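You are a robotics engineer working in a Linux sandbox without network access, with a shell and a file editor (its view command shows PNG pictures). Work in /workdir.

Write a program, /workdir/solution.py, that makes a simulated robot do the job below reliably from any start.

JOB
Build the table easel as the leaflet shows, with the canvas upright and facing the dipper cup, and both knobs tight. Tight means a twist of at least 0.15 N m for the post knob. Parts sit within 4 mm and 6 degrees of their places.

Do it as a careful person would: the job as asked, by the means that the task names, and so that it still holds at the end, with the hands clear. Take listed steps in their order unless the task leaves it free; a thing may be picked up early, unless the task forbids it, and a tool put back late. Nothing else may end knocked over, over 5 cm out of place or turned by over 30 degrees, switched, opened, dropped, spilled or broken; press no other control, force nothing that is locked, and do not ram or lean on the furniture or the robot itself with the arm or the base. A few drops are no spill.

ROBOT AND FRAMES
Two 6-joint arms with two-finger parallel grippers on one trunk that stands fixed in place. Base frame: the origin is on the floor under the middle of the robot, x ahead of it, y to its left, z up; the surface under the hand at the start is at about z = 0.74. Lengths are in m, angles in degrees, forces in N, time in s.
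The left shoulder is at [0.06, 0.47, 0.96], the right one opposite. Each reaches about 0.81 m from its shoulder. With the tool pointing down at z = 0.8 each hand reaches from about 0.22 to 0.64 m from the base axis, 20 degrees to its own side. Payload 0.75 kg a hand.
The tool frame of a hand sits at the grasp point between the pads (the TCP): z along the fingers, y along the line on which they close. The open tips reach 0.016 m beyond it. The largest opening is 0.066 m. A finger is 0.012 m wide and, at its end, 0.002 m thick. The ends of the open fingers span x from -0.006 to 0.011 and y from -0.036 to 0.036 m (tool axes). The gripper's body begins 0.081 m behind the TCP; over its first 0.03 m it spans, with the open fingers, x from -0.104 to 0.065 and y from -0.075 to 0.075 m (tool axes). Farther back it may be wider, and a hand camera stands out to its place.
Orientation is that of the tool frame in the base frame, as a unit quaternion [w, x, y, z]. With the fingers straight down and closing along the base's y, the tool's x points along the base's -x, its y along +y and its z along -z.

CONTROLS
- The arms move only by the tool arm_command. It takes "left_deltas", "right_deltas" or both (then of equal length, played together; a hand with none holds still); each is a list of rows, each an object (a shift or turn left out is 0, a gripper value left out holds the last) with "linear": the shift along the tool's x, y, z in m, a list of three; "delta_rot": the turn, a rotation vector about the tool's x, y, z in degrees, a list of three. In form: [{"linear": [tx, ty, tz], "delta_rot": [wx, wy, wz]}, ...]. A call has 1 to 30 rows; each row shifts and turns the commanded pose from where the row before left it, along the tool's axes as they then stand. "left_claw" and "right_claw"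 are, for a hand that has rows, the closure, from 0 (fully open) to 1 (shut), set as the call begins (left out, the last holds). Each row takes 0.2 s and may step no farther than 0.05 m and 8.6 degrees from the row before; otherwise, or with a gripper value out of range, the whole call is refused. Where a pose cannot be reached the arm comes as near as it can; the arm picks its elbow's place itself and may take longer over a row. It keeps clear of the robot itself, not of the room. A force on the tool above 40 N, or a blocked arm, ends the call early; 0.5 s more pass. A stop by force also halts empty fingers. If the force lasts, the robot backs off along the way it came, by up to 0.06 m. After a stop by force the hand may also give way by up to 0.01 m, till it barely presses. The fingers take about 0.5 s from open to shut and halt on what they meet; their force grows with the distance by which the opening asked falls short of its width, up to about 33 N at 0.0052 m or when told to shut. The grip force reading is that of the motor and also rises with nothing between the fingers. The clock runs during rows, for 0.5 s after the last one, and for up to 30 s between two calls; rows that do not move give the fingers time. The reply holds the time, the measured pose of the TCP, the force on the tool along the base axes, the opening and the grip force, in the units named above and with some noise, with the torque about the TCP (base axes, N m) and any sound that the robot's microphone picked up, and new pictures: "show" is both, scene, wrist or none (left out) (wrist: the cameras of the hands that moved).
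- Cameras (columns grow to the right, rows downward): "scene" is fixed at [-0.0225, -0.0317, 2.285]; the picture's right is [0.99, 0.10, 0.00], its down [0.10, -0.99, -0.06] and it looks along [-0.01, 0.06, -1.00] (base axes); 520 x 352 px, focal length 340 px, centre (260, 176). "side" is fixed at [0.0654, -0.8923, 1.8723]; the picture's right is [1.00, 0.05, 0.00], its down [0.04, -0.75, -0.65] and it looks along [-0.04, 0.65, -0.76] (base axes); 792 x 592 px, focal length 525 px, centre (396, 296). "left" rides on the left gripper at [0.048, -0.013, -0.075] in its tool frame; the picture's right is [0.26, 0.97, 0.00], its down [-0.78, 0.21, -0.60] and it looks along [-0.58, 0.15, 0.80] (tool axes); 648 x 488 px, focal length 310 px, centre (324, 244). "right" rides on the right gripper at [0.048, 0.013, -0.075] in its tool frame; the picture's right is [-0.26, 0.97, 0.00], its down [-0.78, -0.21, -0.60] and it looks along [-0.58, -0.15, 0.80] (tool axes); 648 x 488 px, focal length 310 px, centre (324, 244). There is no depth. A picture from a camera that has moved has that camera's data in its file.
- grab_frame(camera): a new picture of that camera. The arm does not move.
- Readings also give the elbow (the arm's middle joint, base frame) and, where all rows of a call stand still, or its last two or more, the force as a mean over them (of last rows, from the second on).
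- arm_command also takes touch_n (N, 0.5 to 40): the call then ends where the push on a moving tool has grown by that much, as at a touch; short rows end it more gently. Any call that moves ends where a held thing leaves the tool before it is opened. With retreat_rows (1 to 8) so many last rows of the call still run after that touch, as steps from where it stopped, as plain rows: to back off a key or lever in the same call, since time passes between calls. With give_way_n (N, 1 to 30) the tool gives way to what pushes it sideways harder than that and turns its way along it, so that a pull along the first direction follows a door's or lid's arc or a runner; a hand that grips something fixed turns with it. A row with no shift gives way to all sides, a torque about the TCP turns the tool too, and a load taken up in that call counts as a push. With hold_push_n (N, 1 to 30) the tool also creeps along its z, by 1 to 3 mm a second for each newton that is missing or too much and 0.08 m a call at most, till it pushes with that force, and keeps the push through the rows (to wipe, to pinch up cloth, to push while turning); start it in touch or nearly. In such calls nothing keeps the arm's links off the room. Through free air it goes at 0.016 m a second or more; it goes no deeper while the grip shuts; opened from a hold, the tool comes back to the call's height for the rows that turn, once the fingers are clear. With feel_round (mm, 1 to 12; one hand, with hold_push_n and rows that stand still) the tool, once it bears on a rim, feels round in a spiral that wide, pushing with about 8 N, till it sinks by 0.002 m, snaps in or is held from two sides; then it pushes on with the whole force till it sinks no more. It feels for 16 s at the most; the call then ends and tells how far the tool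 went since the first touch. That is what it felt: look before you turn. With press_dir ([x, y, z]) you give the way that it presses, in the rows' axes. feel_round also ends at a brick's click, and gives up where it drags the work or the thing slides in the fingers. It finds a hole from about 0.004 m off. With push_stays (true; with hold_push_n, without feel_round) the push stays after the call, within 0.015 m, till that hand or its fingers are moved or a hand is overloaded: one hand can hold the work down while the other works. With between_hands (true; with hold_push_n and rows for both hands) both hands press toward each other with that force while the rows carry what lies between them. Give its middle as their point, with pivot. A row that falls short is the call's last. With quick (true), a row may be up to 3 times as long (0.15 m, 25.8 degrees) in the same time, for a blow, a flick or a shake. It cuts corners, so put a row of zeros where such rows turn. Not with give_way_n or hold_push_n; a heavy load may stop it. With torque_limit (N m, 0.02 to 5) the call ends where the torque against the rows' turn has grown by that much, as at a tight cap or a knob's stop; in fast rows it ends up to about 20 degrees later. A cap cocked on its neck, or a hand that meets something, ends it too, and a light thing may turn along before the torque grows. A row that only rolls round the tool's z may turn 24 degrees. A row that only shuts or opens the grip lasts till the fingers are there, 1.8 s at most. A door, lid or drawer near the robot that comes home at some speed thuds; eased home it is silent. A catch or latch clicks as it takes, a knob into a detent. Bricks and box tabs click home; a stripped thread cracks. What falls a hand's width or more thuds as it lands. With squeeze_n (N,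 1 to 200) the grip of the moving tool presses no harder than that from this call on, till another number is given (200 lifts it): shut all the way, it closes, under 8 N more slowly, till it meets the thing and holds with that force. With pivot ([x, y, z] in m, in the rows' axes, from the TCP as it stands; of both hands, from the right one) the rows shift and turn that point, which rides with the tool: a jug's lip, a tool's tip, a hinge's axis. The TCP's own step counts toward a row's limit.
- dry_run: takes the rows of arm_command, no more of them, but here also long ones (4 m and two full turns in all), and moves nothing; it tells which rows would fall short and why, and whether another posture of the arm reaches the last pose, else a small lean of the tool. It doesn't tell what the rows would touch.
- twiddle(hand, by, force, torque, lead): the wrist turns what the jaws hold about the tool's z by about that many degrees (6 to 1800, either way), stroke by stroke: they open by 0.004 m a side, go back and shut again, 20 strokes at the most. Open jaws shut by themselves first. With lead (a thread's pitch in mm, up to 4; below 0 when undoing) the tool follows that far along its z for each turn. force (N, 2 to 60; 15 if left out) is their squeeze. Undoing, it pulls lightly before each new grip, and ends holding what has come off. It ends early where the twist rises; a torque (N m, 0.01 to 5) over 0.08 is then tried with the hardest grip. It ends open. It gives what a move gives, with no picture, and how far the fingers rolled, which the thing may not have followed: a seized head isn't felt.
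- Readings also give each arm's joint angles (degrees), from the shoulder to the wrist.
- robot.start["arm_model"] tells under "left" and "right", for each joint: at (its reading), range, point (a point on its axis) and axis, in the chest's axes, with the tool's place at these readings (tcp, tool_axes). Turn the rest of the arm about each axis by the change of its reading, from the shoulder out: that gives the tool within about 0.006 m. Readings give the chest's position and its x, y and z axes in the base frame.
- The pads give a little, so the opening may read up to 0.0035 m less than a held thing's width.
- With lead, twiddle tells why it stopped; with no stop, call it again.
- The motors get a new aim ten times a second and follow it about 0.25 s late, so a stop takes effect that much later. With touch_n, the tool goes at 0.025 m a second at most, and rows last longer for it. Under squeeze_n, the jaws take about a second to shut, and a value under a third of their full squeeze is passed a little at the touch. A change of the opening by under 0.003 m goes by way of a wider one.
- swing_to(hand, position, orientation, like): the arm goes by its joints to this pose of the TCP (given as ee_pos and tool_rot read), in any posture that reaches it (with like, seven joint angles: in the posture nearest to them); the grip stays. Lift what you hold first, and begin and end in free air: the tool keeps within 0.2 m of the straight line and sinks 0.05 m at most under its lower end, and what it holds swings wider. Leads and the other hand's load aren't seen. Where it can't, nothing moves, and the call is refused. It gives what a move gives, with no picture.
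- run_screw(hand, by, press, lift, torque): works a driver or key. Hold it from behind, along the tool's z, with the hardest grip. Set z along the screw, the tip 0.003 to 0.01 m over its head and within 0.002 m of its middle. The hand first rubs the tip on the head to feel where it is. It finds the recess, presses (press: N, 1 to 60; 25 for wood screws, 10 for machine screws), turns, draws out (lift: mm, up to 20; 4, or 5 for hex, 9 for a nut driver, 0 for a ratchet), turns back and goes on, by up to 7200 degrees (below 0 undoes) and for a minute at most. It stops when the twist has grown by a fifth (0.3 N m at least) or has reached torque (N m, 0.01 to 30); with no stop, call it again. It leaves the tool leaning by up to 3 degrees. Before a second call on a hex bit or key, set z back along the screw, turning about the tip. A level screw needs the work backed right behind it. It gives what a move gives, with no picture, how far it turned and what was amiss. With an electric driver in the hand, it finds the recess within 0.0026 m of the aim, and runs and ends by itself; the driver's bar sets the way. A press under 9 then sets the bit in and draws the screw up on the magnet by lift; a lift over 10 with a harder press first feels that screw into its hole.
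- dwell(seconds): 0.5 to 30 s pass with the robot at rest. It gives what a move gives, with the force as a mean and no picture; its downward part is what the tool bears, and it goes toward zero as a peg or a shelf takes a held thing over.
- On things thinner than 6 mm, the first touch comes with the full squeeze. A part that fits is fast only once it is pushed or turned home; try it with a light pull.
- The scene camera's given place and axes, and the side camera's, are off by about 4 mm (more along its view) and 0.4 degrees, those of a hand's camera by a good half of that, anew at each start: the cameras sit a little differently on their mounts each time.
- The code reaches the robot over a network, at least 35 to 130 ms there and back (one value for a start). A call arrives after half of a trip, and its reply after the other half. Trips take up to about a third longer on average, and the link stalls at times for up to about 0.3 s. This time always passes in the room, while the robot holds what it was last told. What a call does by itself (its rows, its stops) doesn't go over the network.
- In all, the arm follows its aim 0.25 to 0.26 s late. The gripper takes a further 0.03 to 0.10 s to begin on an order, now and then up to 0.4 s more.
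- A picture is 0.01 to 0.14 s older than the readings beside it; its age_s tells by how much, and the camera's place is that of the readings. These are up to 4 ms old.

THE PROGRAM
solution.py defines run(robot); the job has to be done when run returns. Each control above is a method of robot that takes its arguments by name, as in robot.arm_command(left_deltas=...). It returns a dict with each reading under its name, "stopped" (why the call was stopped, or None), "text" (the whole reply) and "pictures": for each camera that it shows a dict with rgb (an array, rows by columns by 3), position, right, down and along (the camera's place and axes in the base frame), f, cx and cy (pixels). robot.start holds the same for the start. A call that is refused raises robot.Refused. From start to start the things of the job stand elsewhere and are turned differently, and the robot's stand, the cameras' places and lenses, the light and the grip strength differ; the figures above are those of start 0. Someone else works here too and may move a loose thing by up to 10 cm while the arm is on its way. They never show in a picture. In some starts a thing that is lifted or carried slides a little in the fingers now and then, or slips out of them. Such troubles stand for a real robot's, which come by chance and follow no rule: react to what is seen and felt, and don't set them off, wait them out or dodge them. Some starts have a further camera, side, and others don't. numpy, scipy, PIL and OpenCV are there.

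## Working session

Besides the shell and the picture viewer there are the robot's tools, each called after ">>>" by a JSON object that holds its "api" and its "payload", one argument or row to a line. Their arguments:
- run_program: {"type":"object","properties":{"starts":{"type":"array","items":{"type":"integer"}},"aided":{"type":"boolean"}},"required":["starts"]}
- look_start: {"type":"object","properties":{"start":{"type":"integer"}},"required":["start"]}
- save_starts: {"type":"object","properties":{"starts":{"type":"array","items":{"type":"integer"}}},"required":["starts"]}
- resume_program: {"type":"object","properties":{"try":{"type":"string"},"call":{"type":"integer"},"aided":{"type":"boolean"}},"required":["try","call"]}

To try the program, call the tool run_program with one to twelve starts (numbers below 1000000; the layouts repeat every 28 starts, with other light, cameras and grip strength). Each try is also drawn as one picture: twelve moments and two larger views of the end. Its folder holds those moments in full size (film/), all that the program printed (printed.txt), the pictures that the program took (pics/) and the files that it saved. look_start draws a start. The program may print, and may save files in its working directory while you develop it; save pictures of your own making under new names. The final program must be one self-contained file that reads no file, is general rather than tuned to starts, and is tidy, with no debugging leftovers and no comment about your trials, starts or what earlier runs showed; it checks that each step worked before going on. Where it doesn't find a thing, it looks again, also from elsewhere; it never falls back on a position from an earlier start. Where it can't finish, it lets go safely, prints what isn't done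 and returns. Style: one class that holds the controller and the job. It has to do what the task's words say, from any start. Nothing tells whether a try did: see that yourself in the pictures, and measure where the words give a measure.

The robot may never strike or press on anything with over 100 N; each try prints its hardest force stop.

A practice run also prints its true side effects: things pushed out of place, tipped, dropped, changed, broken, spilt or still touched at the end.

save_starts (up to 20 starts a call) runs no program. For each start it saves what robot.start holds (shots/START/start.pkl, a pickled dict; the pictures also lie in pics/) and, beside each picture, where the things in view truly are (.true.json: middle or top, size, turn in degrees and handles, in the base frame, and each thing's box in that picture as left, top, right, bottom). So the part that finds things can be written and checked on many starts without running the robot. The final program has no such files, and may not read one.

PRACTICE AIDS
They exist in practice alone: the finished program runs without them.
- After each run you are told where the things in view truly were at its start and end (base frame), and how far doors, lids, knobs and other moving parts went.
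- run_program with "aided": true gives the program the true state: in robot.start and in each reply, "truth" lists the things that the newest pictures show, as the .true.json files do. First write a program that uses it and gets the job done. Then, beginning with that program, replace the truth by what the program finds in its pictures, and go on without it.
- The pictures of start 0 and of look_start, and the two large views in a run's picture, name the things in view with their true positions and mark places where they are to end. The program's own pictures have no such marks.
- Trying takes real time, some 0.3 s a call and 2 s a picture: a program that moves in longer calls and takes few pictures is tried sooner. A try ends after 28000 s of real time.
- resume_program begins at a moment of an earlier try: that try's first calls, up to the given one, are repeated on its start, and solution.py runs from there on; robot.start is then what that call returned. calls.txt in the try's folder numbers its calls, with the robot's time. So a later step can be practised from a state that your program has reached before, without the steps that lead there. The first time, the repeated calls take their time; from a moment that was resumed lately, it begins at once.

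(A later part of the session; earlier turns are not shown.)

View /workdir/view/a.png

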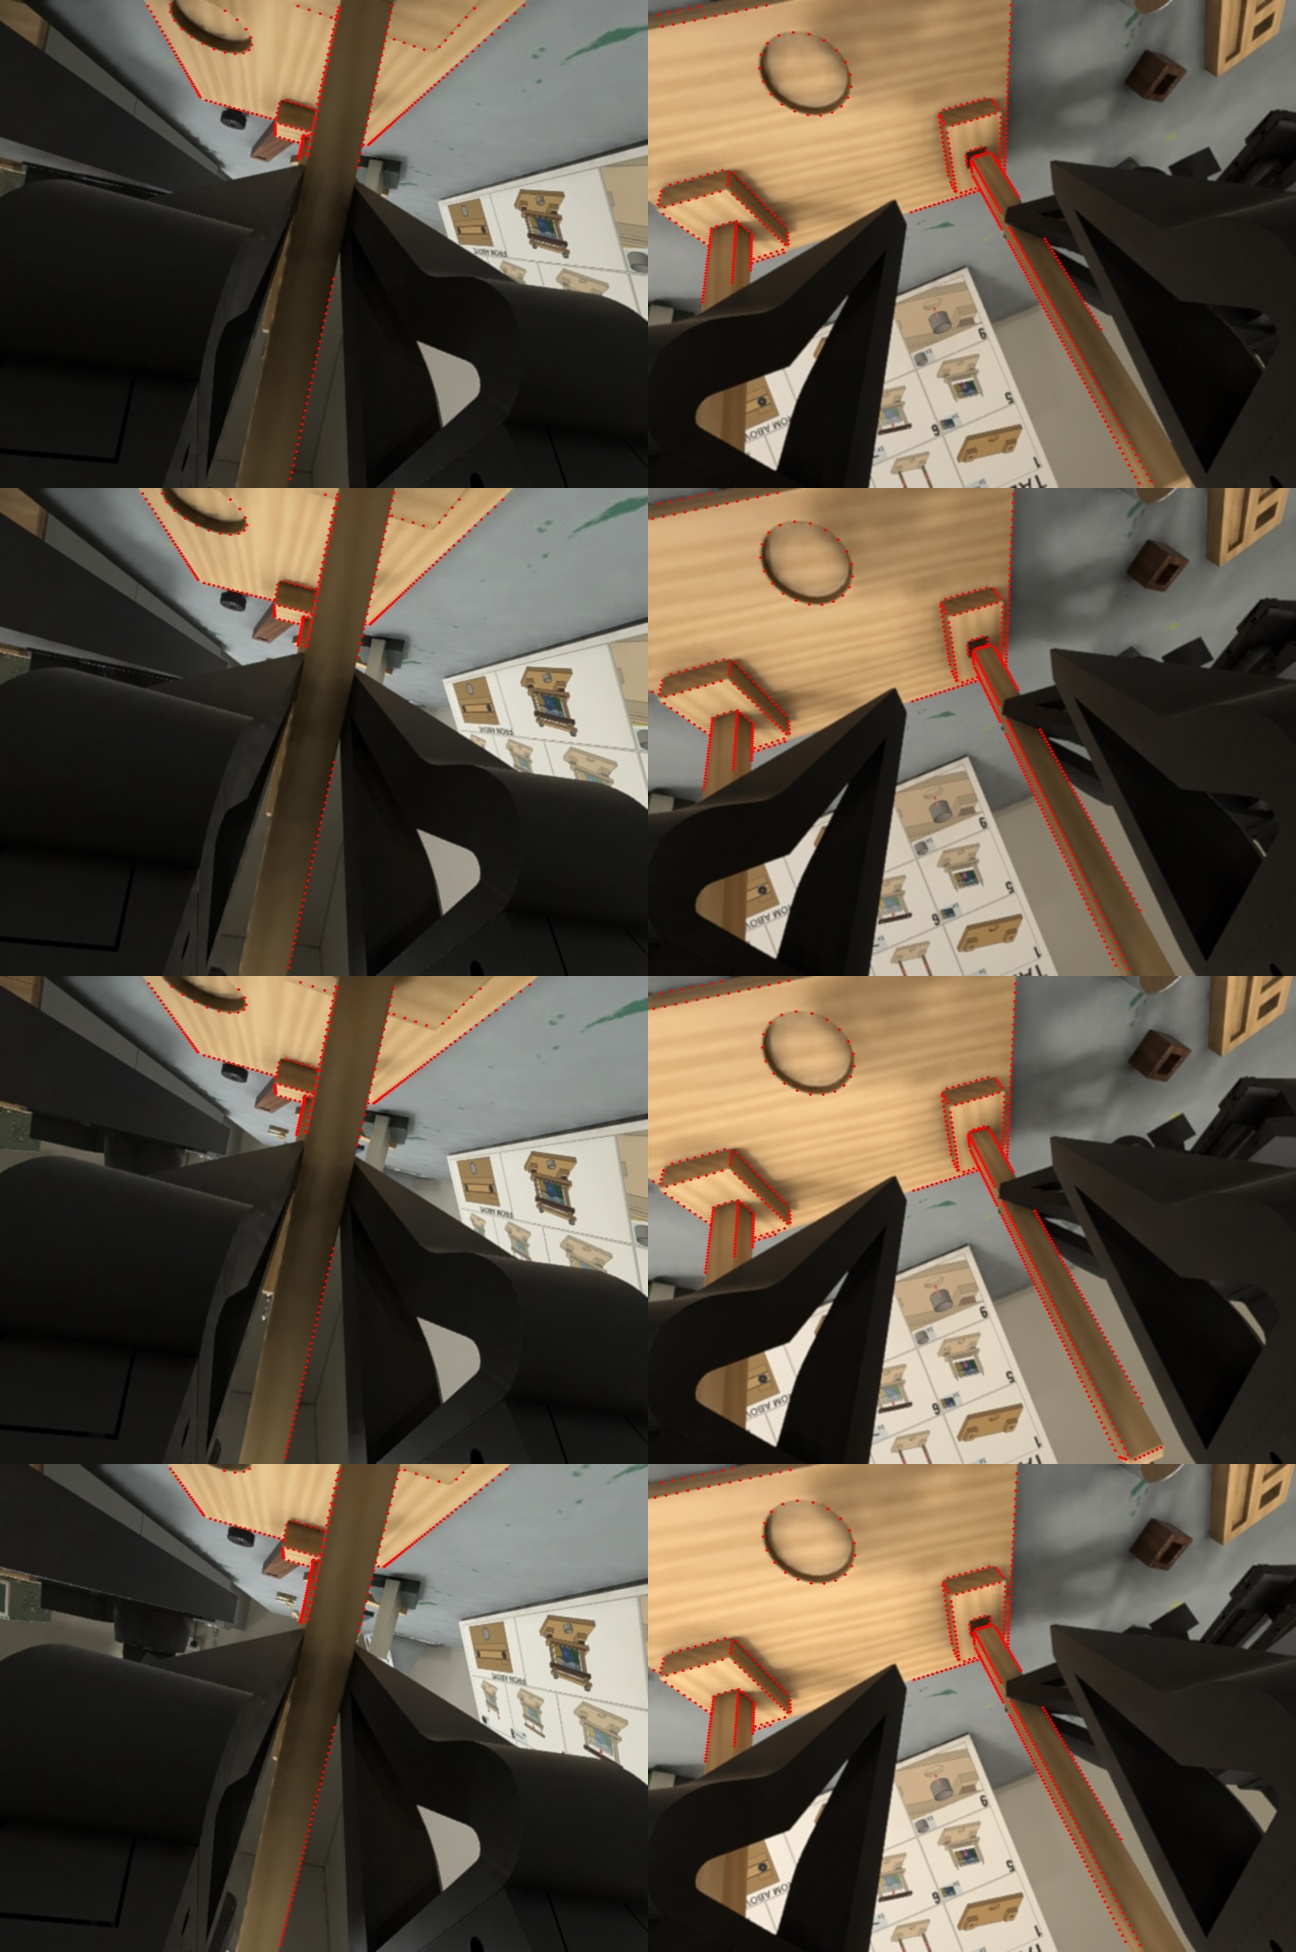

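```bash
cd /workdir; ls; wc -l src/*.py; free -m; nproc
```

```text
exp
mk.py
mkx.sh
pics
py
runs
shots
solution.py
src
st
start0
tools
va
view
  100 src/a_geometry.py
  109 src/b_arm.py
  197 src/c_models.py
  175 src/d_vision.py
   95 src/d_xsearch.py
  394 src/e_control.py
  141 src/f_afind.py
  195 src/f_plan.py
  238 src/g_handle.py
   65 src/i_job.py
    3 src/z_main.py
 1712 total
               total        used        free      shared  buff/cache   available
Mem:            3987         353        3618          13         236        3634
Swap:              0           0           0
2
```

```bash
cd /workdir; cat src/a_geometry.py src/b_arm.py src/c_models.py
```

```text
"""Builds the table easel with two arms, guided by the two hand cameras.

Lengths are in millimetres and angles in degrees; a pose is a 4 x 4 matrix.
"""
import functools
import itertools
import operator
from types import SimpleNamespace as Record

import cv2
import numpy as np
from scipy.linalg import block_diag
from scipy.optimize import least_squares
from scipy.spatial.distance import cdist
from scipy.spatial.transform import Rotation

TABLE = 740.0
X, Y, Z = 0, 1, 2
first, second = operator.itemgetter(0), operator.itemgetter(1)


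# ---------------------------------------------------------------- poses

def turn(axis, degrees):
    """Rotations about a coordinate axis, one for each angle given."""
    angle = np.radians(np.asarray(degrees, float))
    i, j = (axis + 1) % 3, (axis + 2) % 3
    pose = np.zeros(angle.shape + (4, 4))
    pose[..., axis, axis] = pose[..., 3, 3] = 1
    pose[..., i, i] = pose[..., j, j] = np.cos(angle)
    pose[..., j, i] = np.sin(angle)
    pose[..., i, j] = -np.sin(angle)
    return pose


def shift(x, y, z):
    offset = np.stack(np.broadcast_arrays(x, y, z), -1)
    pose = np.tile(np.eye(4), offset.shape[:-1] + (1, 1))
    pose[..., :3, 3] = offset
    return pose


def twist(motion):
    """The pose for a shift followed by a rotation vector."""
    motion = np.array(motion, float)
    pose = shift(motion[..., 0], motion[..., 1], motion[..., 2])
    rotations = Rotation.from_rotvec(motion[..., 3:].reshape(-1, 3), degrees=True)
    pose[..., :3, :3] = rotations.as_matrix().reshape(pose.shape[:-2] + (3, 3))
    return pose


def untwist(pose):
    rotations = Rotation.from_matrix(pose[..., :3, :3].reshape(-1, 3, 3))
    vectors = rotations.as_rotvec(degrees=True).reshape(pose.shape[:-2] + (3,))
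    return np.concatenate([pose[..., :3, 3], vectors], -1)


def inv(pose):
    return np.linalg.inv(pose)


def apply(pose, points):
    return points @ np.swapaxes(pose[..., :3, :3], -1, -2) + pose[..., None, :3, 3]


def norm(vectors):
    return np.sqrt(np.einsum("...i,...i", vectors, vectors))


def unit(vectors):
    return vectors / (norm(vectors)[..., None] + 1e-9)


def wrap(degrees):
    return (degrees + 180) % 360 - 180


def heading(pose):
    return np.degrees(np.arctan2(pose[..., 1, 0], pose[..., 0, 0]))


def on_table(x, y, yaw):
    return shift(x, y, TABLE) @ turn(Z, yaw)


def grid(*axes):
    """All combinations of the given values, one in each row."""
    return np.array(list(itertools.product(*map(np.atleast_1d, axes))), float)


def span(limit, step):
    return np.arange(-(limit // step), limit // step + 1) * step


def beyond_boxes(columns, boxes):
    """By axis, box and point: how far points, given as columns, lie outside the boxes."""
    low, high = boxes.T[0::2, :, None], boxes.T[1::2, :, None]
    return np.maximum(low - columns[:, None], columns[:, None] - high)


# ---------------------------------------------------------------- the arms

HANDS = ("left", "right")
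SIDE = {"left": -1, "right": 1}
SHOULDER = {"left": (60, 470, 960), "right": (60, -470, 960)}
CAMERA = {"left": twist([47.6, -12.6, -74.8, -31.16, -23.97, 72.48]),
          "right": twist([47.6, 12.6, -74.8, -25.67, -33.37, 100.87])}
LOWEST = np.array([-60, -95, 24, -168, -100, -168])
HIGHEST = np.array([150, 69, 160, 168, 121, 168])
PARKED = np.array([10.0, -30, 95, 0, 100, 0])
FULL_OPENING = 66.0
PAD = (3.0, 0.0, 6.0)
STAND_ZONES = np.array([(-400, 180, -800, 800, 0, 845), (-400, 185, 350, 590, 0, 865),
                        (-400, 185, -590, -350, 0, 865), (-400, 145, 385, 555, 0, 1010),
                        (-400, 145, -555, -385, 0, 1010), (-400, 20, -80, 80, 0, 2000)])

# One finger, y counted outward from its pad: two convex pieces as its camera sees it.
FINGER_OUTLINE = (
    np.array([(-2, 0, 16), (8, 0, 16), (8, 2, 16), (-14, 2, -60), (18, 24, -32), (-10, 60, -60)]),
    np.array([(4, 2, -30), (24, 27, -40), (28, 26, -49), (0, 3, -60), (0, 60, -60)]))
# Balls (x, y, z, radius) that fill a finger, and the rest of the right hand.
FINGER_BALLS = np.array([
    (0, 2, 14, 2), (6, 2, 14, 2), (0, 3, 7, 4), (7, 3, 7, 4), (-1, 5, -3, 6), (8, 5, -3, 6),
    (-1, 8, -15, 8), (10, 8, -15, 8), (-2, 13, -30, 12), (14, 13, -30, 12),
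    (-8, 16, -48, 15), (17, 16, -44, 15)], float)
HAND_BALLS = np.vstack([
    grid((-8, 8), span(60, 15), -81, 17),
    grid((50, 60), 13, (-77, -88), 9), [(32, 13, -85, 7)],
    [(x, y, z, 11) for x, z in ((-99, -113), (-103, -120), (-85, -120), (-74, -129), (-55, -126))
     for y in (-11, 0, 11)],
    [(-14, 0, -112, 30), (-5, 0, -145, 32), (0, 0, -175, 36), (0, 0, -205, 42)]])


def links(hand, joints):
    """Poses of the upper arm, the forearm and the tool."""
    side, q = SIDE[hand], np.moveaxis(np.asarray(joints, float), -1, 0)
    upper = shift(*SHOULDER[hand]) @ turn(Z, side * q[0]) @ turn(Y, q[1])
    fore = upper @ shift(60, 0, 300) @ turn(Y, q[2] - 90)
    wrist = fore @ shift(300, 0, 0) @ turn(X, side * q[3]) @ turn(Y, q[4]) @ turn(X, side * q[5])
    return upper, fore, wrist @ shift(200, 0, 0) @ turn(Y, 90)


def tool_pose(hand, joints):
    return links(hand, joints)[2]


def joint_angles(hand, tool, bend):
    """Joints for tool poses, with the wrist bent up (-1) or down (+1); NaN out of reach."""
    side, upper, fore = SIDE[hand], np.hypot(60, 300), 300.0
    wrist = tool[..., :3, 3] - 200 * tool[..., :3, 2] - SHOULDER[hand]
    cosine = (norm(wrist) ** 2 - upper ** 2 - fore ** 2) / (2 * upper * fore)
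    elbow = np.arccos(np.where(abs(cosine) <= 1, cosine, np.nan))
    crank = np.arctan2(60, 300)
    swivel = np.degrees(np.arctan2(wrist[..., 1], wrist[..., 0]))
    q2 = np.degrees(np.arctan2(norm(wrist[..., :2]), wrist[..., 2]) - crank
                    - np.arctan2(fore * np.sin(elbow), upper + fore * np.cos(elbow)))
    q3 = np.degrees(elbow + crank)
    m = turn(Y, 90 - q2 - q3) @ turn(Z, -swivel) @ tool @ turn(Y, -90)
    q4 = np.degrees(np.arctan2(bend * m[..., 1, 0], -bend * m[..., 2, 0]))
    q5 = np.degrees(np.arccos(np.clip(m[..., 0, 0], -1, 1))) * bend
    q6 = np.degrees(np.arctan2(bend * m[..., 0, 1], bend * m[..., 0, 2]))
    return np.stack([side * swivel, q2, q3, side * q4, q5, side * q6], -1)


def slack(joints):
    """Degrees left to the nearest joint limit or to a straight wrist; below 0 if unusable."""
    room = np.minimum(joints - LOWEST, HIGHEST - joints).min(-1)
    return np.nan_to_num(np.minimum(room, abs(joints[..., 4]) - 14), nan=-1.0)


def lag(hand, joints, way):
    """How far the soft joints come to rest from their aim after turning the given way."""
    upper, fore, tool = links(hand, joints)
    shoulder, elbow, wrist = upper[:3, 3], fore[:3, 3], tool[:3, 3] - 200 * tool[:3, 2]
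    roll = SIDE[hand] * np.array([fore[:3, 0], tool[:3, 2]])
    pitch = (fore @ turn(X, SIDE[hand] * joints[3]))[:3, 1]
    axes = np.array([(0, 0, 1), upper[:3, 1], upper[:3, 1], roll[0], pitch, roll[1]])
    pivots = np.array([shoulder, shoulder, elbow, wrist, wrist, wrist])
    weights = ((2, 7.8, 0.3 * shoulder + 0.7 * elbow), (3, 7.4, 0.45 * elbow + 0.55 * wrist),
               (6, 6.4, wrist + tool[:3, :3] @ (-12, 0, 75)))
    load = np.zeros(6)
    for bearers, newtons, centre in weights:
        load[:bearers] += (np.cross(centre - pivots, (0, 0, -newtons / 1000)) * axes).sum(1)[:bearers]
    sag = (0, .15, .15, 0, -.1, 0) + load * (0, .148, .087, 1.1, .9, 2)
    friction = (.14, .2, .05, .24, .24, .2) + abs(load) * (0, .094, .148, .2, 0, 0)
    return sag - way * friction


def hand_balls(hand, opening):
    finger = FINGER_BALLS + (0, opening / 2, 0, 0)
    return np.vstack([finger, finger * (1, -1, 1, 1), HAND_BALLS * (1, SIDE[hand], 1, 1)])


def moved_balls(pose, balls):
    centres = apply(pose, balls[:, :3])
    return np.concatenate([centres, np.broadcast_to(balls[:, 3:], centres.shape[:-1] + (1,))], -1)


def stand_gap(hand, joints, opening):
    """How far the hand stays out of the zones that the robot keeps clear round its own stand."""
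    side = opening / 2
    corners = np.vstack([
        grid((-6, 11), (-side - 3, side + 3), 16, 0), grid((-20, 26), (-side - 25, side + 25), -45, 0),
        grid((-20, 20), span(75, 75), -81, 0), hand_balls(hand, opening)[-21:]])
    points = apply(tool_pose(hand, joints), corners[:, :3])
    beyond = beyond_boxes(points.reshape(-1, 3).T, STAND_ZONES).max(0).min(0)
    return (beyond.reshape(points.shape[:-1]) - corners[:, 3]).min(-1)


# ---------------------------------------------------------------- shapes of the things
# A box is (x0, x1, y0, y1, z0, z1). An edge is (start, end, facing, bulge): it shows only from the
# side that it faces, and with a bulge it is the outline of a cylinder round the line given.

def edge(start, end, facing=(0, 0, 0), bulge=0):
    return [(start, end, facing, bulge)]


def rim(box, z):
    corners = [(box[0], box[2], z), (box[1], box[2], z), (box[1], box[3], z), (box[0], box[3], z)]
    return sum((edge(corners[i - 1], corners[i]) for i in range(4)), [])


def uprights(box):
    return sum((edge((x, y, box[4]), (x, y, box[5])) for x in box[:2] for y in box[2:4]), [])


def wireframe(box):
    return rim(box, box[4]) + rim(box, box[5]) + uprights(box)


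def ring(x, y, z, radius, facing=0):
    """A level circle; facing 1 or -1 keeps only its near or its far half."""
    angles = np.linspace(0, 2 * np.pi, 21)
    rays = np.c_[np.cos(angles), np.sin(angles), 0 * angles]
    points = (x, y, z) + radius * 1.004 * rays
    return sum((edge(points[i], points[i + 1], facing * (rays[i] + rays[i + 1]))
                for i in range(20)), [])


def flanks(radius, z0, z1):
    return sum((edge((0, 0, z0), (0, 0, z1), bulge=side * radius) for side in (-1, 1)), [])


def block(half_x, half_y, z0, z1, x=0, y=0):
    return (x - half_x, x + half_x, y - half_y, y + half_y, z0, z1)


def carve(box, pockets):
    """The boxes that are left of a box with the pockets cut out."""
    pieces = [list(box)]
    for pocket in pockets:
        rest = []
        for piece in pieces:
            if any(pocket[i] >= piece[i + 1] or pocket[i + 1] <= piece[i] for i in (0, 2, 4)):
                rest.append(piece)
                continue
            for i in range(6):
                if (pocket[i] - piece[i]) * (-1) ** i > 0:
                    rest.append(piece[:i ^ 1] + [pocket[i]] + piece[(i ^ 1) + 1:])
                    piece[i] = pocket[i]
        pieces = rest
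    return pieces


def shape(edges, bounds, solids=None, spacing=3.0, **traits):
    """A model: points along its edges, boxes that bound it and boxes that block the view."""
    rows = []
    for start, end, facing, bulge in edges:
        line = np.subtract(end, start)
        count = max(1, int(norm(line) / spacing))
        weight = min(1.0, (6 / count) ** 0.8)
        rows += [[*(start + line * (i + 1) / (count + 1)), *unit(line), *facing, bulge, weight]
                 for i in range(count)]
    rows, bounds = np.array(rows), np.array(bounds, float)
    balls = []
    for low, high in zip(bounds[:, 0::2], bounds[:, 1::2]):
        radius = min(high - low) / 2
        cells = [np.linspace(a + radius, b - radius, int(np.ceil((b - a) / radius / 1.6 - 0.3)))
                 for a, b in zip(low, high)]
        balls.append(grid(*cells, radius))
    low, high = bounds[:, 0::2].min(0), bounds[:, 1::2].max(0)
    return Record(points=rows[:, :3], along=rows[:, 3:6], facing=rows[:, 6:9], bulge=rows[:, 9],
                  weight=rows[:, 10], bounds=bounds, balls=np.vstack(balls),
                  solids=bounds if solids is None else np.array(solids, float),
                  middle=(low + high) / 2, size=high - low, **traits)


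def carved(body, pockets, **traits):
    edges = wireframe(body)
    for pocket in pockets:
        edges += wireframe(pocket)
    open_ended = [pocket[:4] + (pocket[4] or -1, pocket[5] + 1) for pocket in pockets]
    return shape(edges, [body], carve(body, open_ended), **traits)


POSTS_AT = (-80, 80)
POST_LINE = 22.0
PLATE, BLOCK_TOP = 20.3, 37.7
WOOD_LENGTH, POST_LENGTH = 186.0, 210.0
RECESS_AT = -44.0


def foot_shape():
    boxes = [block(109.9, 74.9, 5, PLATE)]
    boxes += [block(17.7, 29.6, PLATE, BLOCK_TOP, x, POST_LINE) for x in POSTS_AT]
    edges = sum(map(wireframe, boxes), []) + ring(0, RECESS_AT, PLATE, 20.3)
    for x in POSTS_AT:
        edges += rim(block(7.3, 7.3, 0, 0, x, POST_LINE), BLOCK_TOP)
    return shape(edges, boxes, spacing=4.0, period=360)


def post_shape():
    wood, stud = block(7, 7, 0, WOOD_LENGTH), block(3, 3, WOOD_LENGTH, POST_LENGTH)
    shaft, ends = block(7, 7, 2, WOOD_LENGTH - 3.3), block(5.6, 5.6, 0, WOOD_LENGTH)
    edges = wireframe(shaft) + rim(ends, 0) + rim(ends, WOOD_LENGTH)
    return shape(edges + flanks(2.85, WOOD_LENGTH, POST_LENGTH - 3), [wood, stud], [shaft, ends],
                 spacing=2.0, period=90)


def rail_shape():
    body = block(100, 12, 0, 12)
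    return shape(wireframe(body) + ring(-80, 0, 12, 3.6) + ring(80, 0, 12, 3.6), [body], period=180)


def round_shape(bore, *drums):
    """Cylinders (radius, z0, z1), the widest first and with a bore in its top."""
    radius, _, height = drums[0]
    edges = ring(0, 0, height, radius) + ring(0, 0, height, bore)
    cores = []
    for r, z0, z1 in drums:
        edges += ring(0, 0, z0, r, 1) + flanks(r, z0, z1)
        cores += [block(r * a, r * b, z0, z1) for a, b in ((.95, .26), (.7, .7), (.26, .95))]
    bounds = [block(radius * a, radius * b, 0, height) for a, b in ((1, .4), (.75, .75), (.4, 1))]
    return shape(edges, bounds, cores, period=15)


def leaflet_shape():
    """A sheet that leans back on its stand, filled out with steps."""
    corners = [(-210, -96, 1), (210, -96, 1), (210, 57, 265), (-210, 57, 265)]
    edges = sum((edge(corners[i - 1], corners[i]) for i in range(4)), [])
    steps = np.array([(-210, 210, -97 + 19 * i, 97, 0, 33.3 * (i + 1)) for i in range(8)])
    return shape(edges, steps, steps + (2, -2, 22, -36, 0, -2), spacing=8.0, period=360)


def holes(y, height):
    return [block(7.5, 7.5, 0, height, x, y) for x in POSTS_AT]


SHAPES = {
    "foot": foot_shape(),
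    "post": post_shape(),
    "collar": carved(block(13, 13, 0, 26), [block(7.7, 7.7, 0, 26)], spacing=2.0, period=90),
    "ledge": carved(block(100, 24, 0, 16), holes(10, 16) + [
        block(61, 9, 11.5, 16, y=10), block(90, 6, 12, 16, y=-12)], period=360),
    "canvas": carved(block(60, 8, 0, 90), [], period=360),
    "clamp": carved(block(100, 14, 0, 16), holes(0, 16), period=180),
    "rail": rail_shape(),
    "knob": round_shape(3.45, (12.75, 4.7, 16), (8, 0, 4.7)),
    "cup": round_shape(17.5, (19, 0, 28)),
    "leaflet": leaflet_shape(),
    "holder": carved(block(60, 40, 0, 26), [block(8, 8, 6, 26, x) for x in (-35, 35)], period=180),
    "rest": carved(block(50, 30, 0, 16), [], period=180),
}


def obstacle(*boxes):
    boxes = np.array(boxes, float)
    low, high = boxes[:, 0::2].min(0), boxes[:, 1::2].max(0)
    model = Record(bounds=boxes, solids=boxes[:0], middle=(low + high) / 2, size=high - low)
    return Record(kind="obstacle", shape=model, pose=np.eye(4), seat=None)


TABLE_TOP = obstacle((-400, 1500, -1500, 1500, 0, TABLE))
PLATFORM = obstacle((-400, 168, -800, 800, 0, 830))
UNSEEN = obstacle((170, 1000, -900, 900, 0, 960), (570, 1000, -900, 900, 0, 1010))


def gaps(balls, things):
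    """For each set of balls, the least distance to the things, up to 40."""
    columns = np.ascontiguousarray(balls.reshape(-1, 4).T)
    centres, radii = columns[:3], columns[3]
    least = np.full(len(radii), 40.0)
    for thing in things:
        axes, model = thing.pose[:3, :3], thing.shape
        middle, reach = axes @ model.middle + thing.pose[:3, 3], abs(axes) @ model.size / 2 + 40
        near = np.arange(len(radii))
        for axis in (Z, Y, X):
            near = near[abs(centres[axis, near] - middle[axis]) - radii[near] < reach[axis]]
        if len(near):
            local = axes.T @ (centres[:, near] - thing.pose[:3, 3:])
            squares = (np.maximum(beyond_boxes(local, model.bounds), 0) ** 2).sum(0).min(0)
            least[near] = np.minimum(least[near], np.sqrt(squares) - radii[near])
    return least.reshape(balls.shape[:-1]).min(-1)


def gaps_between(balls, others):
    """For each set of balls, the least distance to the other balls."""
    apart = (cdist(others[:, :3], balls[..., :3].reshape(-1, 3)) - others[:, 3:]).min(0)
    return (apart.reshape(balls.shape[:-1]) - balls[..., 3]).min(-1)


def gap_to(thing, others, poses=None):
    """The least distance from a thing, at its own pose or at each of these, to the others."""
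    return gaps(moved_balls(thing.pose if poses is None else poses, thing.shape.balls), others)
```

```bash
cd /workdir; cat src/d_vision.py src/d_xsearch.py
```

```text
# ---------------------------------------------------------------- seeing

# How firmly a camera or a thing is held: the inverse of its play along and about its own axes.
STEADY, ADRIFT, UNKNOWN, ON_TABLE, ON_SITE, MOUNTED, BETWEEN_PADS = (
    np.diag(1 / np.array(play)) for play in (
        (.25, .25, .25, .07, .07, .07), (2, 2, 2, .4, .4, .4), (30, 30, 30, 8, 8, 8),
        (8, 8, .7, .2, .2, 8), (3, 3, 1.5, .4, .4, 1.5), (.4, .4, .5, .4, .4, 1.5),
        (2, .7, 2, .6, 2, .6)))


def project(view, points):
    """Pixels of points given in the camera's frame."""
    return points[..., :2] / np.maximum(points[..., 2:], 5) * view.focal + view.centre


def finger_free(view, mount, opening):
    """The pixels that the hand's own fingers leave free."""
    covered = np.zeros(view.image.shape[:2], np.uint8)
    for piece, side in itertools.product(FINGER_OUTLINE, (-1, 1)):
        pixels = project(view, apply(inv(mount), (piece + (0, opening / 2, 0)) * (1, side, 1)))
        cv2.fillConvexPoly(covered, cv2.convexHull(pixels.round().astype(np.int32)), 1)
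    return cv2.dilate(covered, np.ones((13, 13), np.uint8)) == 0


def blocked(points, eye, things, balls):
    """Which points are hidden from the eye by the things or by the balls."""
    hidden = np.zeros(len(points), bool)
    for thing in things:
        frame, boxes = inv(thing.pose), thing.shape.solids
        local = apply(frame, points)[:, None]
        ray = apply(frame, eye[None]) - local + 1e-9
        a, b = (boxes[:, 0::2] + 0.03 - local) / ray, (boxes[:, 1::2] - 0.03 - local) / ray
        enter, leave = np.minimum(a, b).max(2), np.maximum(a, b).min(2)
        hidden |= ((leave > np.maximum(enter, 0)) & (enter < 1)).any(1)
    if len(balls):
        rays, centres = points - eye, balls[:, :3] - eye
        depth = np.clip(unit(rays) @ centres.T, 0, norm(rays)[:, None])
        miss = norm(centres) ** 2 - 2 * depth * (unit(rays) @ centres.T) + depth ** 2
        hidden |= (miss < (balls[:, 3] + 2) ** 2).any(1)
    return hidden


def outline(view, thing, scene):
    """The thing's edge points that the view should show, with their pixels and normals there."""
    model, relative = thing.shape, inv(view.pose) @ thing.pose
    sight = inv(relative)[:3, 3] - model.points
    points = model.points + model.bulge[:, None] * unit(np.cross(model.along, sight))
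    seen = apply(relative, points)
    pixels = project(view, seen)
    height, width = view.free.shape
    shown = ((seen[:, 2] > 20) & (pixels > 4).all(1) & (pixels < (width - 5, height - 5)).all(1)
             & ((model.facing * sight).sum(1) >= 0))
    shown[shown] = view.free[tuple(pixels[shown].round().astype(int).T[::-1])]
    screens = [thing] + [other for other in scene if other is not thing]
    shown[shown] = ~blocked(apply(thing.pose, points[shown]), view.pose[:3, 3], screens, view.balls)
    ahead = project(view, apply(relative, points + model.along)) - pixels
    shown &= norm(ahead) > 0.1
    return Record(points=points[shown], along=model.along[shown], pixels=pixels[shown],
                  weight=(model.weight * np.minimum(norm(ahead), 1))[shown],
                  normals=unit(ahead[shown, ::-1] * (-1, 1)))


def seek_edges(view, pixels, normals, reach):
    """Offsets along the normals to the best edge within reach, and the edges' contrast."""
    steps = np.arange(-reach - 1, reach + 1.01, 0.5)
    colours = 0
    for aside in (-1.5, 0, 1.5):
        spots = (pixels + aside * normals[:, ::-1] * (1, -1))[:, None]
        spots = (spots + steps[:, None] * normals[:, None]).astype(np.float32)
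        colours = colours + cv2.remap(view.image, spots, None, cv2.INTER_LINEAR,
                                      borderMode=cv2.BORDER_REPLICATE)
    slope = norm(colours[:, 2:] - colours[:, :-2]) / 1.73 / (colours.mean((1, 2))[:, None] + 75)
    before, here, after, steps = slope[:, :-2], slope[:, 1:-1], slope[:, 2:], steps[2:-2]
    merit = ((here >= before) & (here > after)) * np.minimum(here, 0.15 + 0.1 * here)
    best = np.arange(len(pixels)), (merit * np.exp(-0.8 * (steps / reach) ** 2)).argmax(1)
    curve = np.minimum(before[best] - 2 * here[best] + after[best], -1e-6)
    return steps[best[1]] + 0.25 * np.clip((before[best] - after[best]) / curve, -1, 1), merit[best]


def edge_maps(image):
    """Edge strength from 0 to 1, for each of twelve directions of the edge's normal."""
    light = np.log(image + 25)
    gx, gy = (cv2.Sobel(light, cv2.CV_32F, *order) / 8 for order in ((1, 0), (0, 1)))
    xx, xy, yy = (gx * gx).sum(2), (gx * gy).sum(2), (gy * gy).sum(2)
    strength = np.clip(np.sqrt(xx + yy) / 0.1, 0, 1)
    direction = np.arctan2(2 * xy, xx - yy)
    return [strength * np.clip(4 * np.cos(direction - k * np.pi / 6) - 2.6, 0, 1)
            for k in range(12)]


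def spread(image, pixels):
    return cv2.GaussianBlur(cv2.dilate(image, np.ones((pixels, pixels), np.uint8)), (0, 0), 1.0)


def direction_bin(along):
    return np.round(np.arctan2(along[..., 0], -along[..., 1]) * 12 / np.pi).astype(int) % 12


def hunt(views, things, frame, motions, scene):
    """Of these small motions in the given frame, the one that lays the things best on the
    pictures' edges."""
    moves = frame @ twist(motions) @ inv(frame)
    merit = -0.05 * norm(motions)
    for view, thing in itertools.product(views, things):
        seen = outline(view, thing, scene)
        if view.maps is None:
            view.maps = np.array([spread(m * view.free, 3) for m in edge_maps(view.image)])
        stride = len(seen.points) // 150 + 1
        points, along = seen.points[::stride], seen.along[::stride]
        relative = (inv(view.pose) @ moves @ thing.pose).astype(np.float32)
        pixels = project(view, apply(relative, points))
        ahead = project(view, apply(relative, points + along)) - pixels
        at = np.clip(pixels.round().astype(int), 0, np.array(view.free.shape[::-1]) - 1)
        merit += view.maps[direction_bin(ahead), at[..., 1], at[..., 0]] @ seen.weight[::stride] * stride
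    return moves[merit.argmax()]


def carried_over(pose):
    """The matrix that turns a small motion of a frame into that of another frame at this pose."""
    back = pose[:3, :3].T
    lever = np.radians(back @ np.cross(pose[:3, 3], np.eye(3)))
    return np.block([[back, lever], [0 * back, back]])


def fit(views, loose, scene, reaches=(5, 4, 3, 2, 2), view_holds=None):
    """Lays the things' edges on the pictures. `loose` pairs each thing with how firmly it is held:
    to its seat if the foot comes first, else to its present pose.
    Sets each thing's `support`, the share of its edges that were found, and
    `doubt`, the covariance of its pose."""
    items = [thing for thing, _ in loose] + list(views)
    firm = block_diag(*(hold for _, hold in loose), *(view_holds or [STEADY] * len(views)))
    seated = [i for i, (thing, _) in enumerate(loose)
              if thing.seat is not None and items[0].kind == "foot"]
    expected = np.array([item.pose for item in items])
    for reach in reaches:
        marks = []
        for i, j in itertools.product(range(len(loose)), range(len(loose), len(items))):
            seen = outline(items[j], items[i], scene)
            if len(seen.points):
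                offsets, contrast = seek_edges(items[j], seen.pixels, seen.normals, reach)
                seen.pixels += offsets[:, None] * seen.normals
                seen.clear = np.clip(contrast / 0.07, 0, 1) ** 2
                marks.append((i, j, seen))
        for _ in range(3):
            ties = np.eye(len(firm))
            for i in seated:
                expected[i] = items[0].pose @ items[i].seat
                ties[6 * i:6 * i + 6, :6] = -carried_over(items[i].seat)
            strain = untwist(inv(expected) @ np.array([item.pose for item in items])).ravel()
            ties = firm @ ties
            normal, pull = ties.T @ ties, -ties.T @ firm @ strain
            for i, j, seen in marks:
                view, relative = items[j], inv(items[j].pose) @ items[i].pose
                points = apply(relative, seen.points)
                seen.error = ((seen.pixels - project(view, points)) * seen.normals).sum(1)
                slant = (seen.normals * points[:, :2]).sum(1) / points[:, 2]
                push = np.c_[seen.normals, -slant] * view.focal / points[:, 2:]
                local = push @ relative[:3, :3]
                rates = np.c_[local, np.radians(np.cross(seen.points, local)),
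                              -push, -np.radians(np.cross(points, push))]
                weight = seen.weight * seen.clear / (1 + (seen.error / (0.3 * reach)) ** 2)
                at = np.r_[6 * i:6 * i + 6, 6 * j:6 * j + 6]
                normal[np.ix_(at, at)] += rates.T @ (rates * weight[:, None])
                pull[at] += rates.T @ (weight * seen.error)
            for item, step in zip(items, np.linalg.solve(normal, pull).reshape(-1, 6)):
                item.pose = item.pose @ twist(step)
    doubt = inv(normal)
    for i, (thing, _) in enumerate(loose):
        own = [seen for k, _, seen in marks if k == i]
        thing.shown = sum(seen.weight.sum() for seen in own)
        found = sum(seen.weight @ (seen.clear * (abs(seen.error) < 1.2)) for seen in own)
        thing.support = found / (thing.shown + 2)
        thing.doubt = doubt[6 * i:6 * i + 6, 6 * i:6 * i + 6]


# ---------------------------------------------------------------- searching the table

CELL = 2.0
CELLS = np.stack(np.meshgrid(np.arange(150, 830, CELL), np.arange(-620, 620, CELL), indexing="ij"), -1)
UPRIGHT = 12


def edge_mosaic(views, level):
    """How well the views agree on an edge at each cell of a level plane: a map for each of twelve
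    level directions and one for upright edges."""
    spots = np.dstack([CELLS, np.full(CELLS.shape[:2], TABLE + level)]).astype(np.float32)
    total = np.zeros((13,) + spots.shape[:2], np.float32)
    count = np.full(spots.shape[:2], 0.15, np.float32)
    for view in views:
        pixels = project(view, apply(inv(view.pose).astype(np.float32), spots)).astype(np.float32)
        free = cv2.erode(cv2.remap(view.free.astype(np.uint8), pixels, None, cv2.INTER_NEAREST),
                         np.ones((3, 3), np.uint8))
        rays = spots - view.pose[:3, 3].astype(np.float32)
        weight = free * np.clip((650 - norm(rays)) / 250, 0, 1)
        x, y, width, height = cv2.boundingRect((weight > 0).astype(np.uint8))
        if width and height:
            part = np.s_[..., y:y + height, x:x + width]
            rays = rays[part[1:]]
            maps = np.array([spread(m, 2) for m in
                             edge_maps(cv2.remap(view.image, pixels[part[1:]], None, cv2.INTER_LINEAR))])
            maps -= 0.5 * np.roll(maps, 6, axis=0)
            radial = np.take_along_axis(maps, direction_bin(rays[None, ..., 1::-1]), 0)
            total[part] += np.concatenate([maps, radial]) * weight[part]
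            count[part] += weight[part]
    return total / count


def mosaics(views):
    return functools.cache(functools.partial(edge_mosaic, views))


def template(model, lying):
    """Points of a model that show from above when it lies this way, with directions and weights."""
    thing = Record(shape=model, pose=lying)
    points, along = apply(lying, model.points), model.along @ lying[:3, :3].T
    shown = np.mean([~blocked(points, np.array([x, y, 900]), [thing], [])
                     for x, y in grid((-250, 250), (-250, 250))], axis=0)
    level = (abs(along[:, 2]) < 0.1) & (shown > 0.6) & ~model.facing.any(1) & (model.bulge == 0)
    upright = (abs(along[:, 2]) > 0.99) & (points[:, 2] > 40) & (model.bulge == 0)
    weight = np.sqrt(model.weight) * (level + 0.5 * upright)
    picks = np.searchsorted(np.cumsum(weight), np.linspace(0, weight.sum(), 82)[1:-1])
    return points[picks], along[picks]


def likely_poses(mosaic, model, lying, count):
    """The poses at which a model that lies this way fits the table's edge mosaics best."""
    points, along = template(model, lying)
    reach = norm(points[:, :2]).max()
    period = model.period if lying[2, 2] > 0.9 else 360
    yaws = np.arange(0, period, min(15, np.degrees(4 / reach)))
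    border = int(reach / CELL) + 1
    rows, columns = CELLS.shape[:2]
    levels = [6 * round(z / 6) if z < 40 else 24 * round(z / 24) for z in points[:, 2]]
    maps = {z: np.pad(mosaic(z), ((0, 0), (border, border), (border, border))) for z in set(levels)}
    best, best_yaw = np.zeros((2, rows, columns), np.float32)
    for yaw in yaws:
        offsets = np.round(apply(turn(Z, yaw), points) / CELL).astype(int) + border
        ways = np.where(abs(along[:, 2]) > 0.9, UPRIGHT, direction_bin(apply(turn(Z, yaw), along)[:, 1::-1]))
        merit = np.zeros_like(best)
        for z, way, (i, j, _) in zip(levels, ways, offsets):
            merit += maps[z][way, i:i + rows, j:j + columns]
        best_yaw[merit > best] = yaw
        best = np.maximum(best, merit)
    apart = 9 + 2 * int(reach / 25)
    peaks = np.argwhere((best == cv2.dilate(best, np.ones((apart, apart), np.uint8))) & (best > 0))
    peaks = peaks[np.argsort(-best[tuple(peaks.T)])[:count]]
    return [(best[i, j] / len(points), on_table(*CELLS[i, j], best_yaw[i, j]) @ lying) for i, j in peaks]


def resting(pose):
    """How firmly the table holds a thing at this pose."""
    return ON_TABLE @ block_diag(pose[:3, :3], pose[:3, :3])


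def best_views(views, thing, scene, count=6):
    return sorted(views, key=lambda view: -outline(view, thing, scene).weight.sum())[:count]


def colour_of(views, thing, points, scene):
    """The colour at these points of a thing, in proportion to the middling colour of each picture."""
    points, colours = apply(thing.pose, points), []
    for view in views:
        pixels = project(view, apply(inv(view.pose), points)).round().astype(int)
        shown = ((pixels >= 0) & (pixels < view.free.shape[::-1])).all(1)
        shown &= ~blocked(points, view.pose[:3, 3], scene + [thing], view.balls)
        at = tuple(pixels[shown].T[::-1])
        colours.append(view.image[at][view.free[at]] / np.median(view.image[view.free][::17], axis=0))
    return np.vstack(colours)
```

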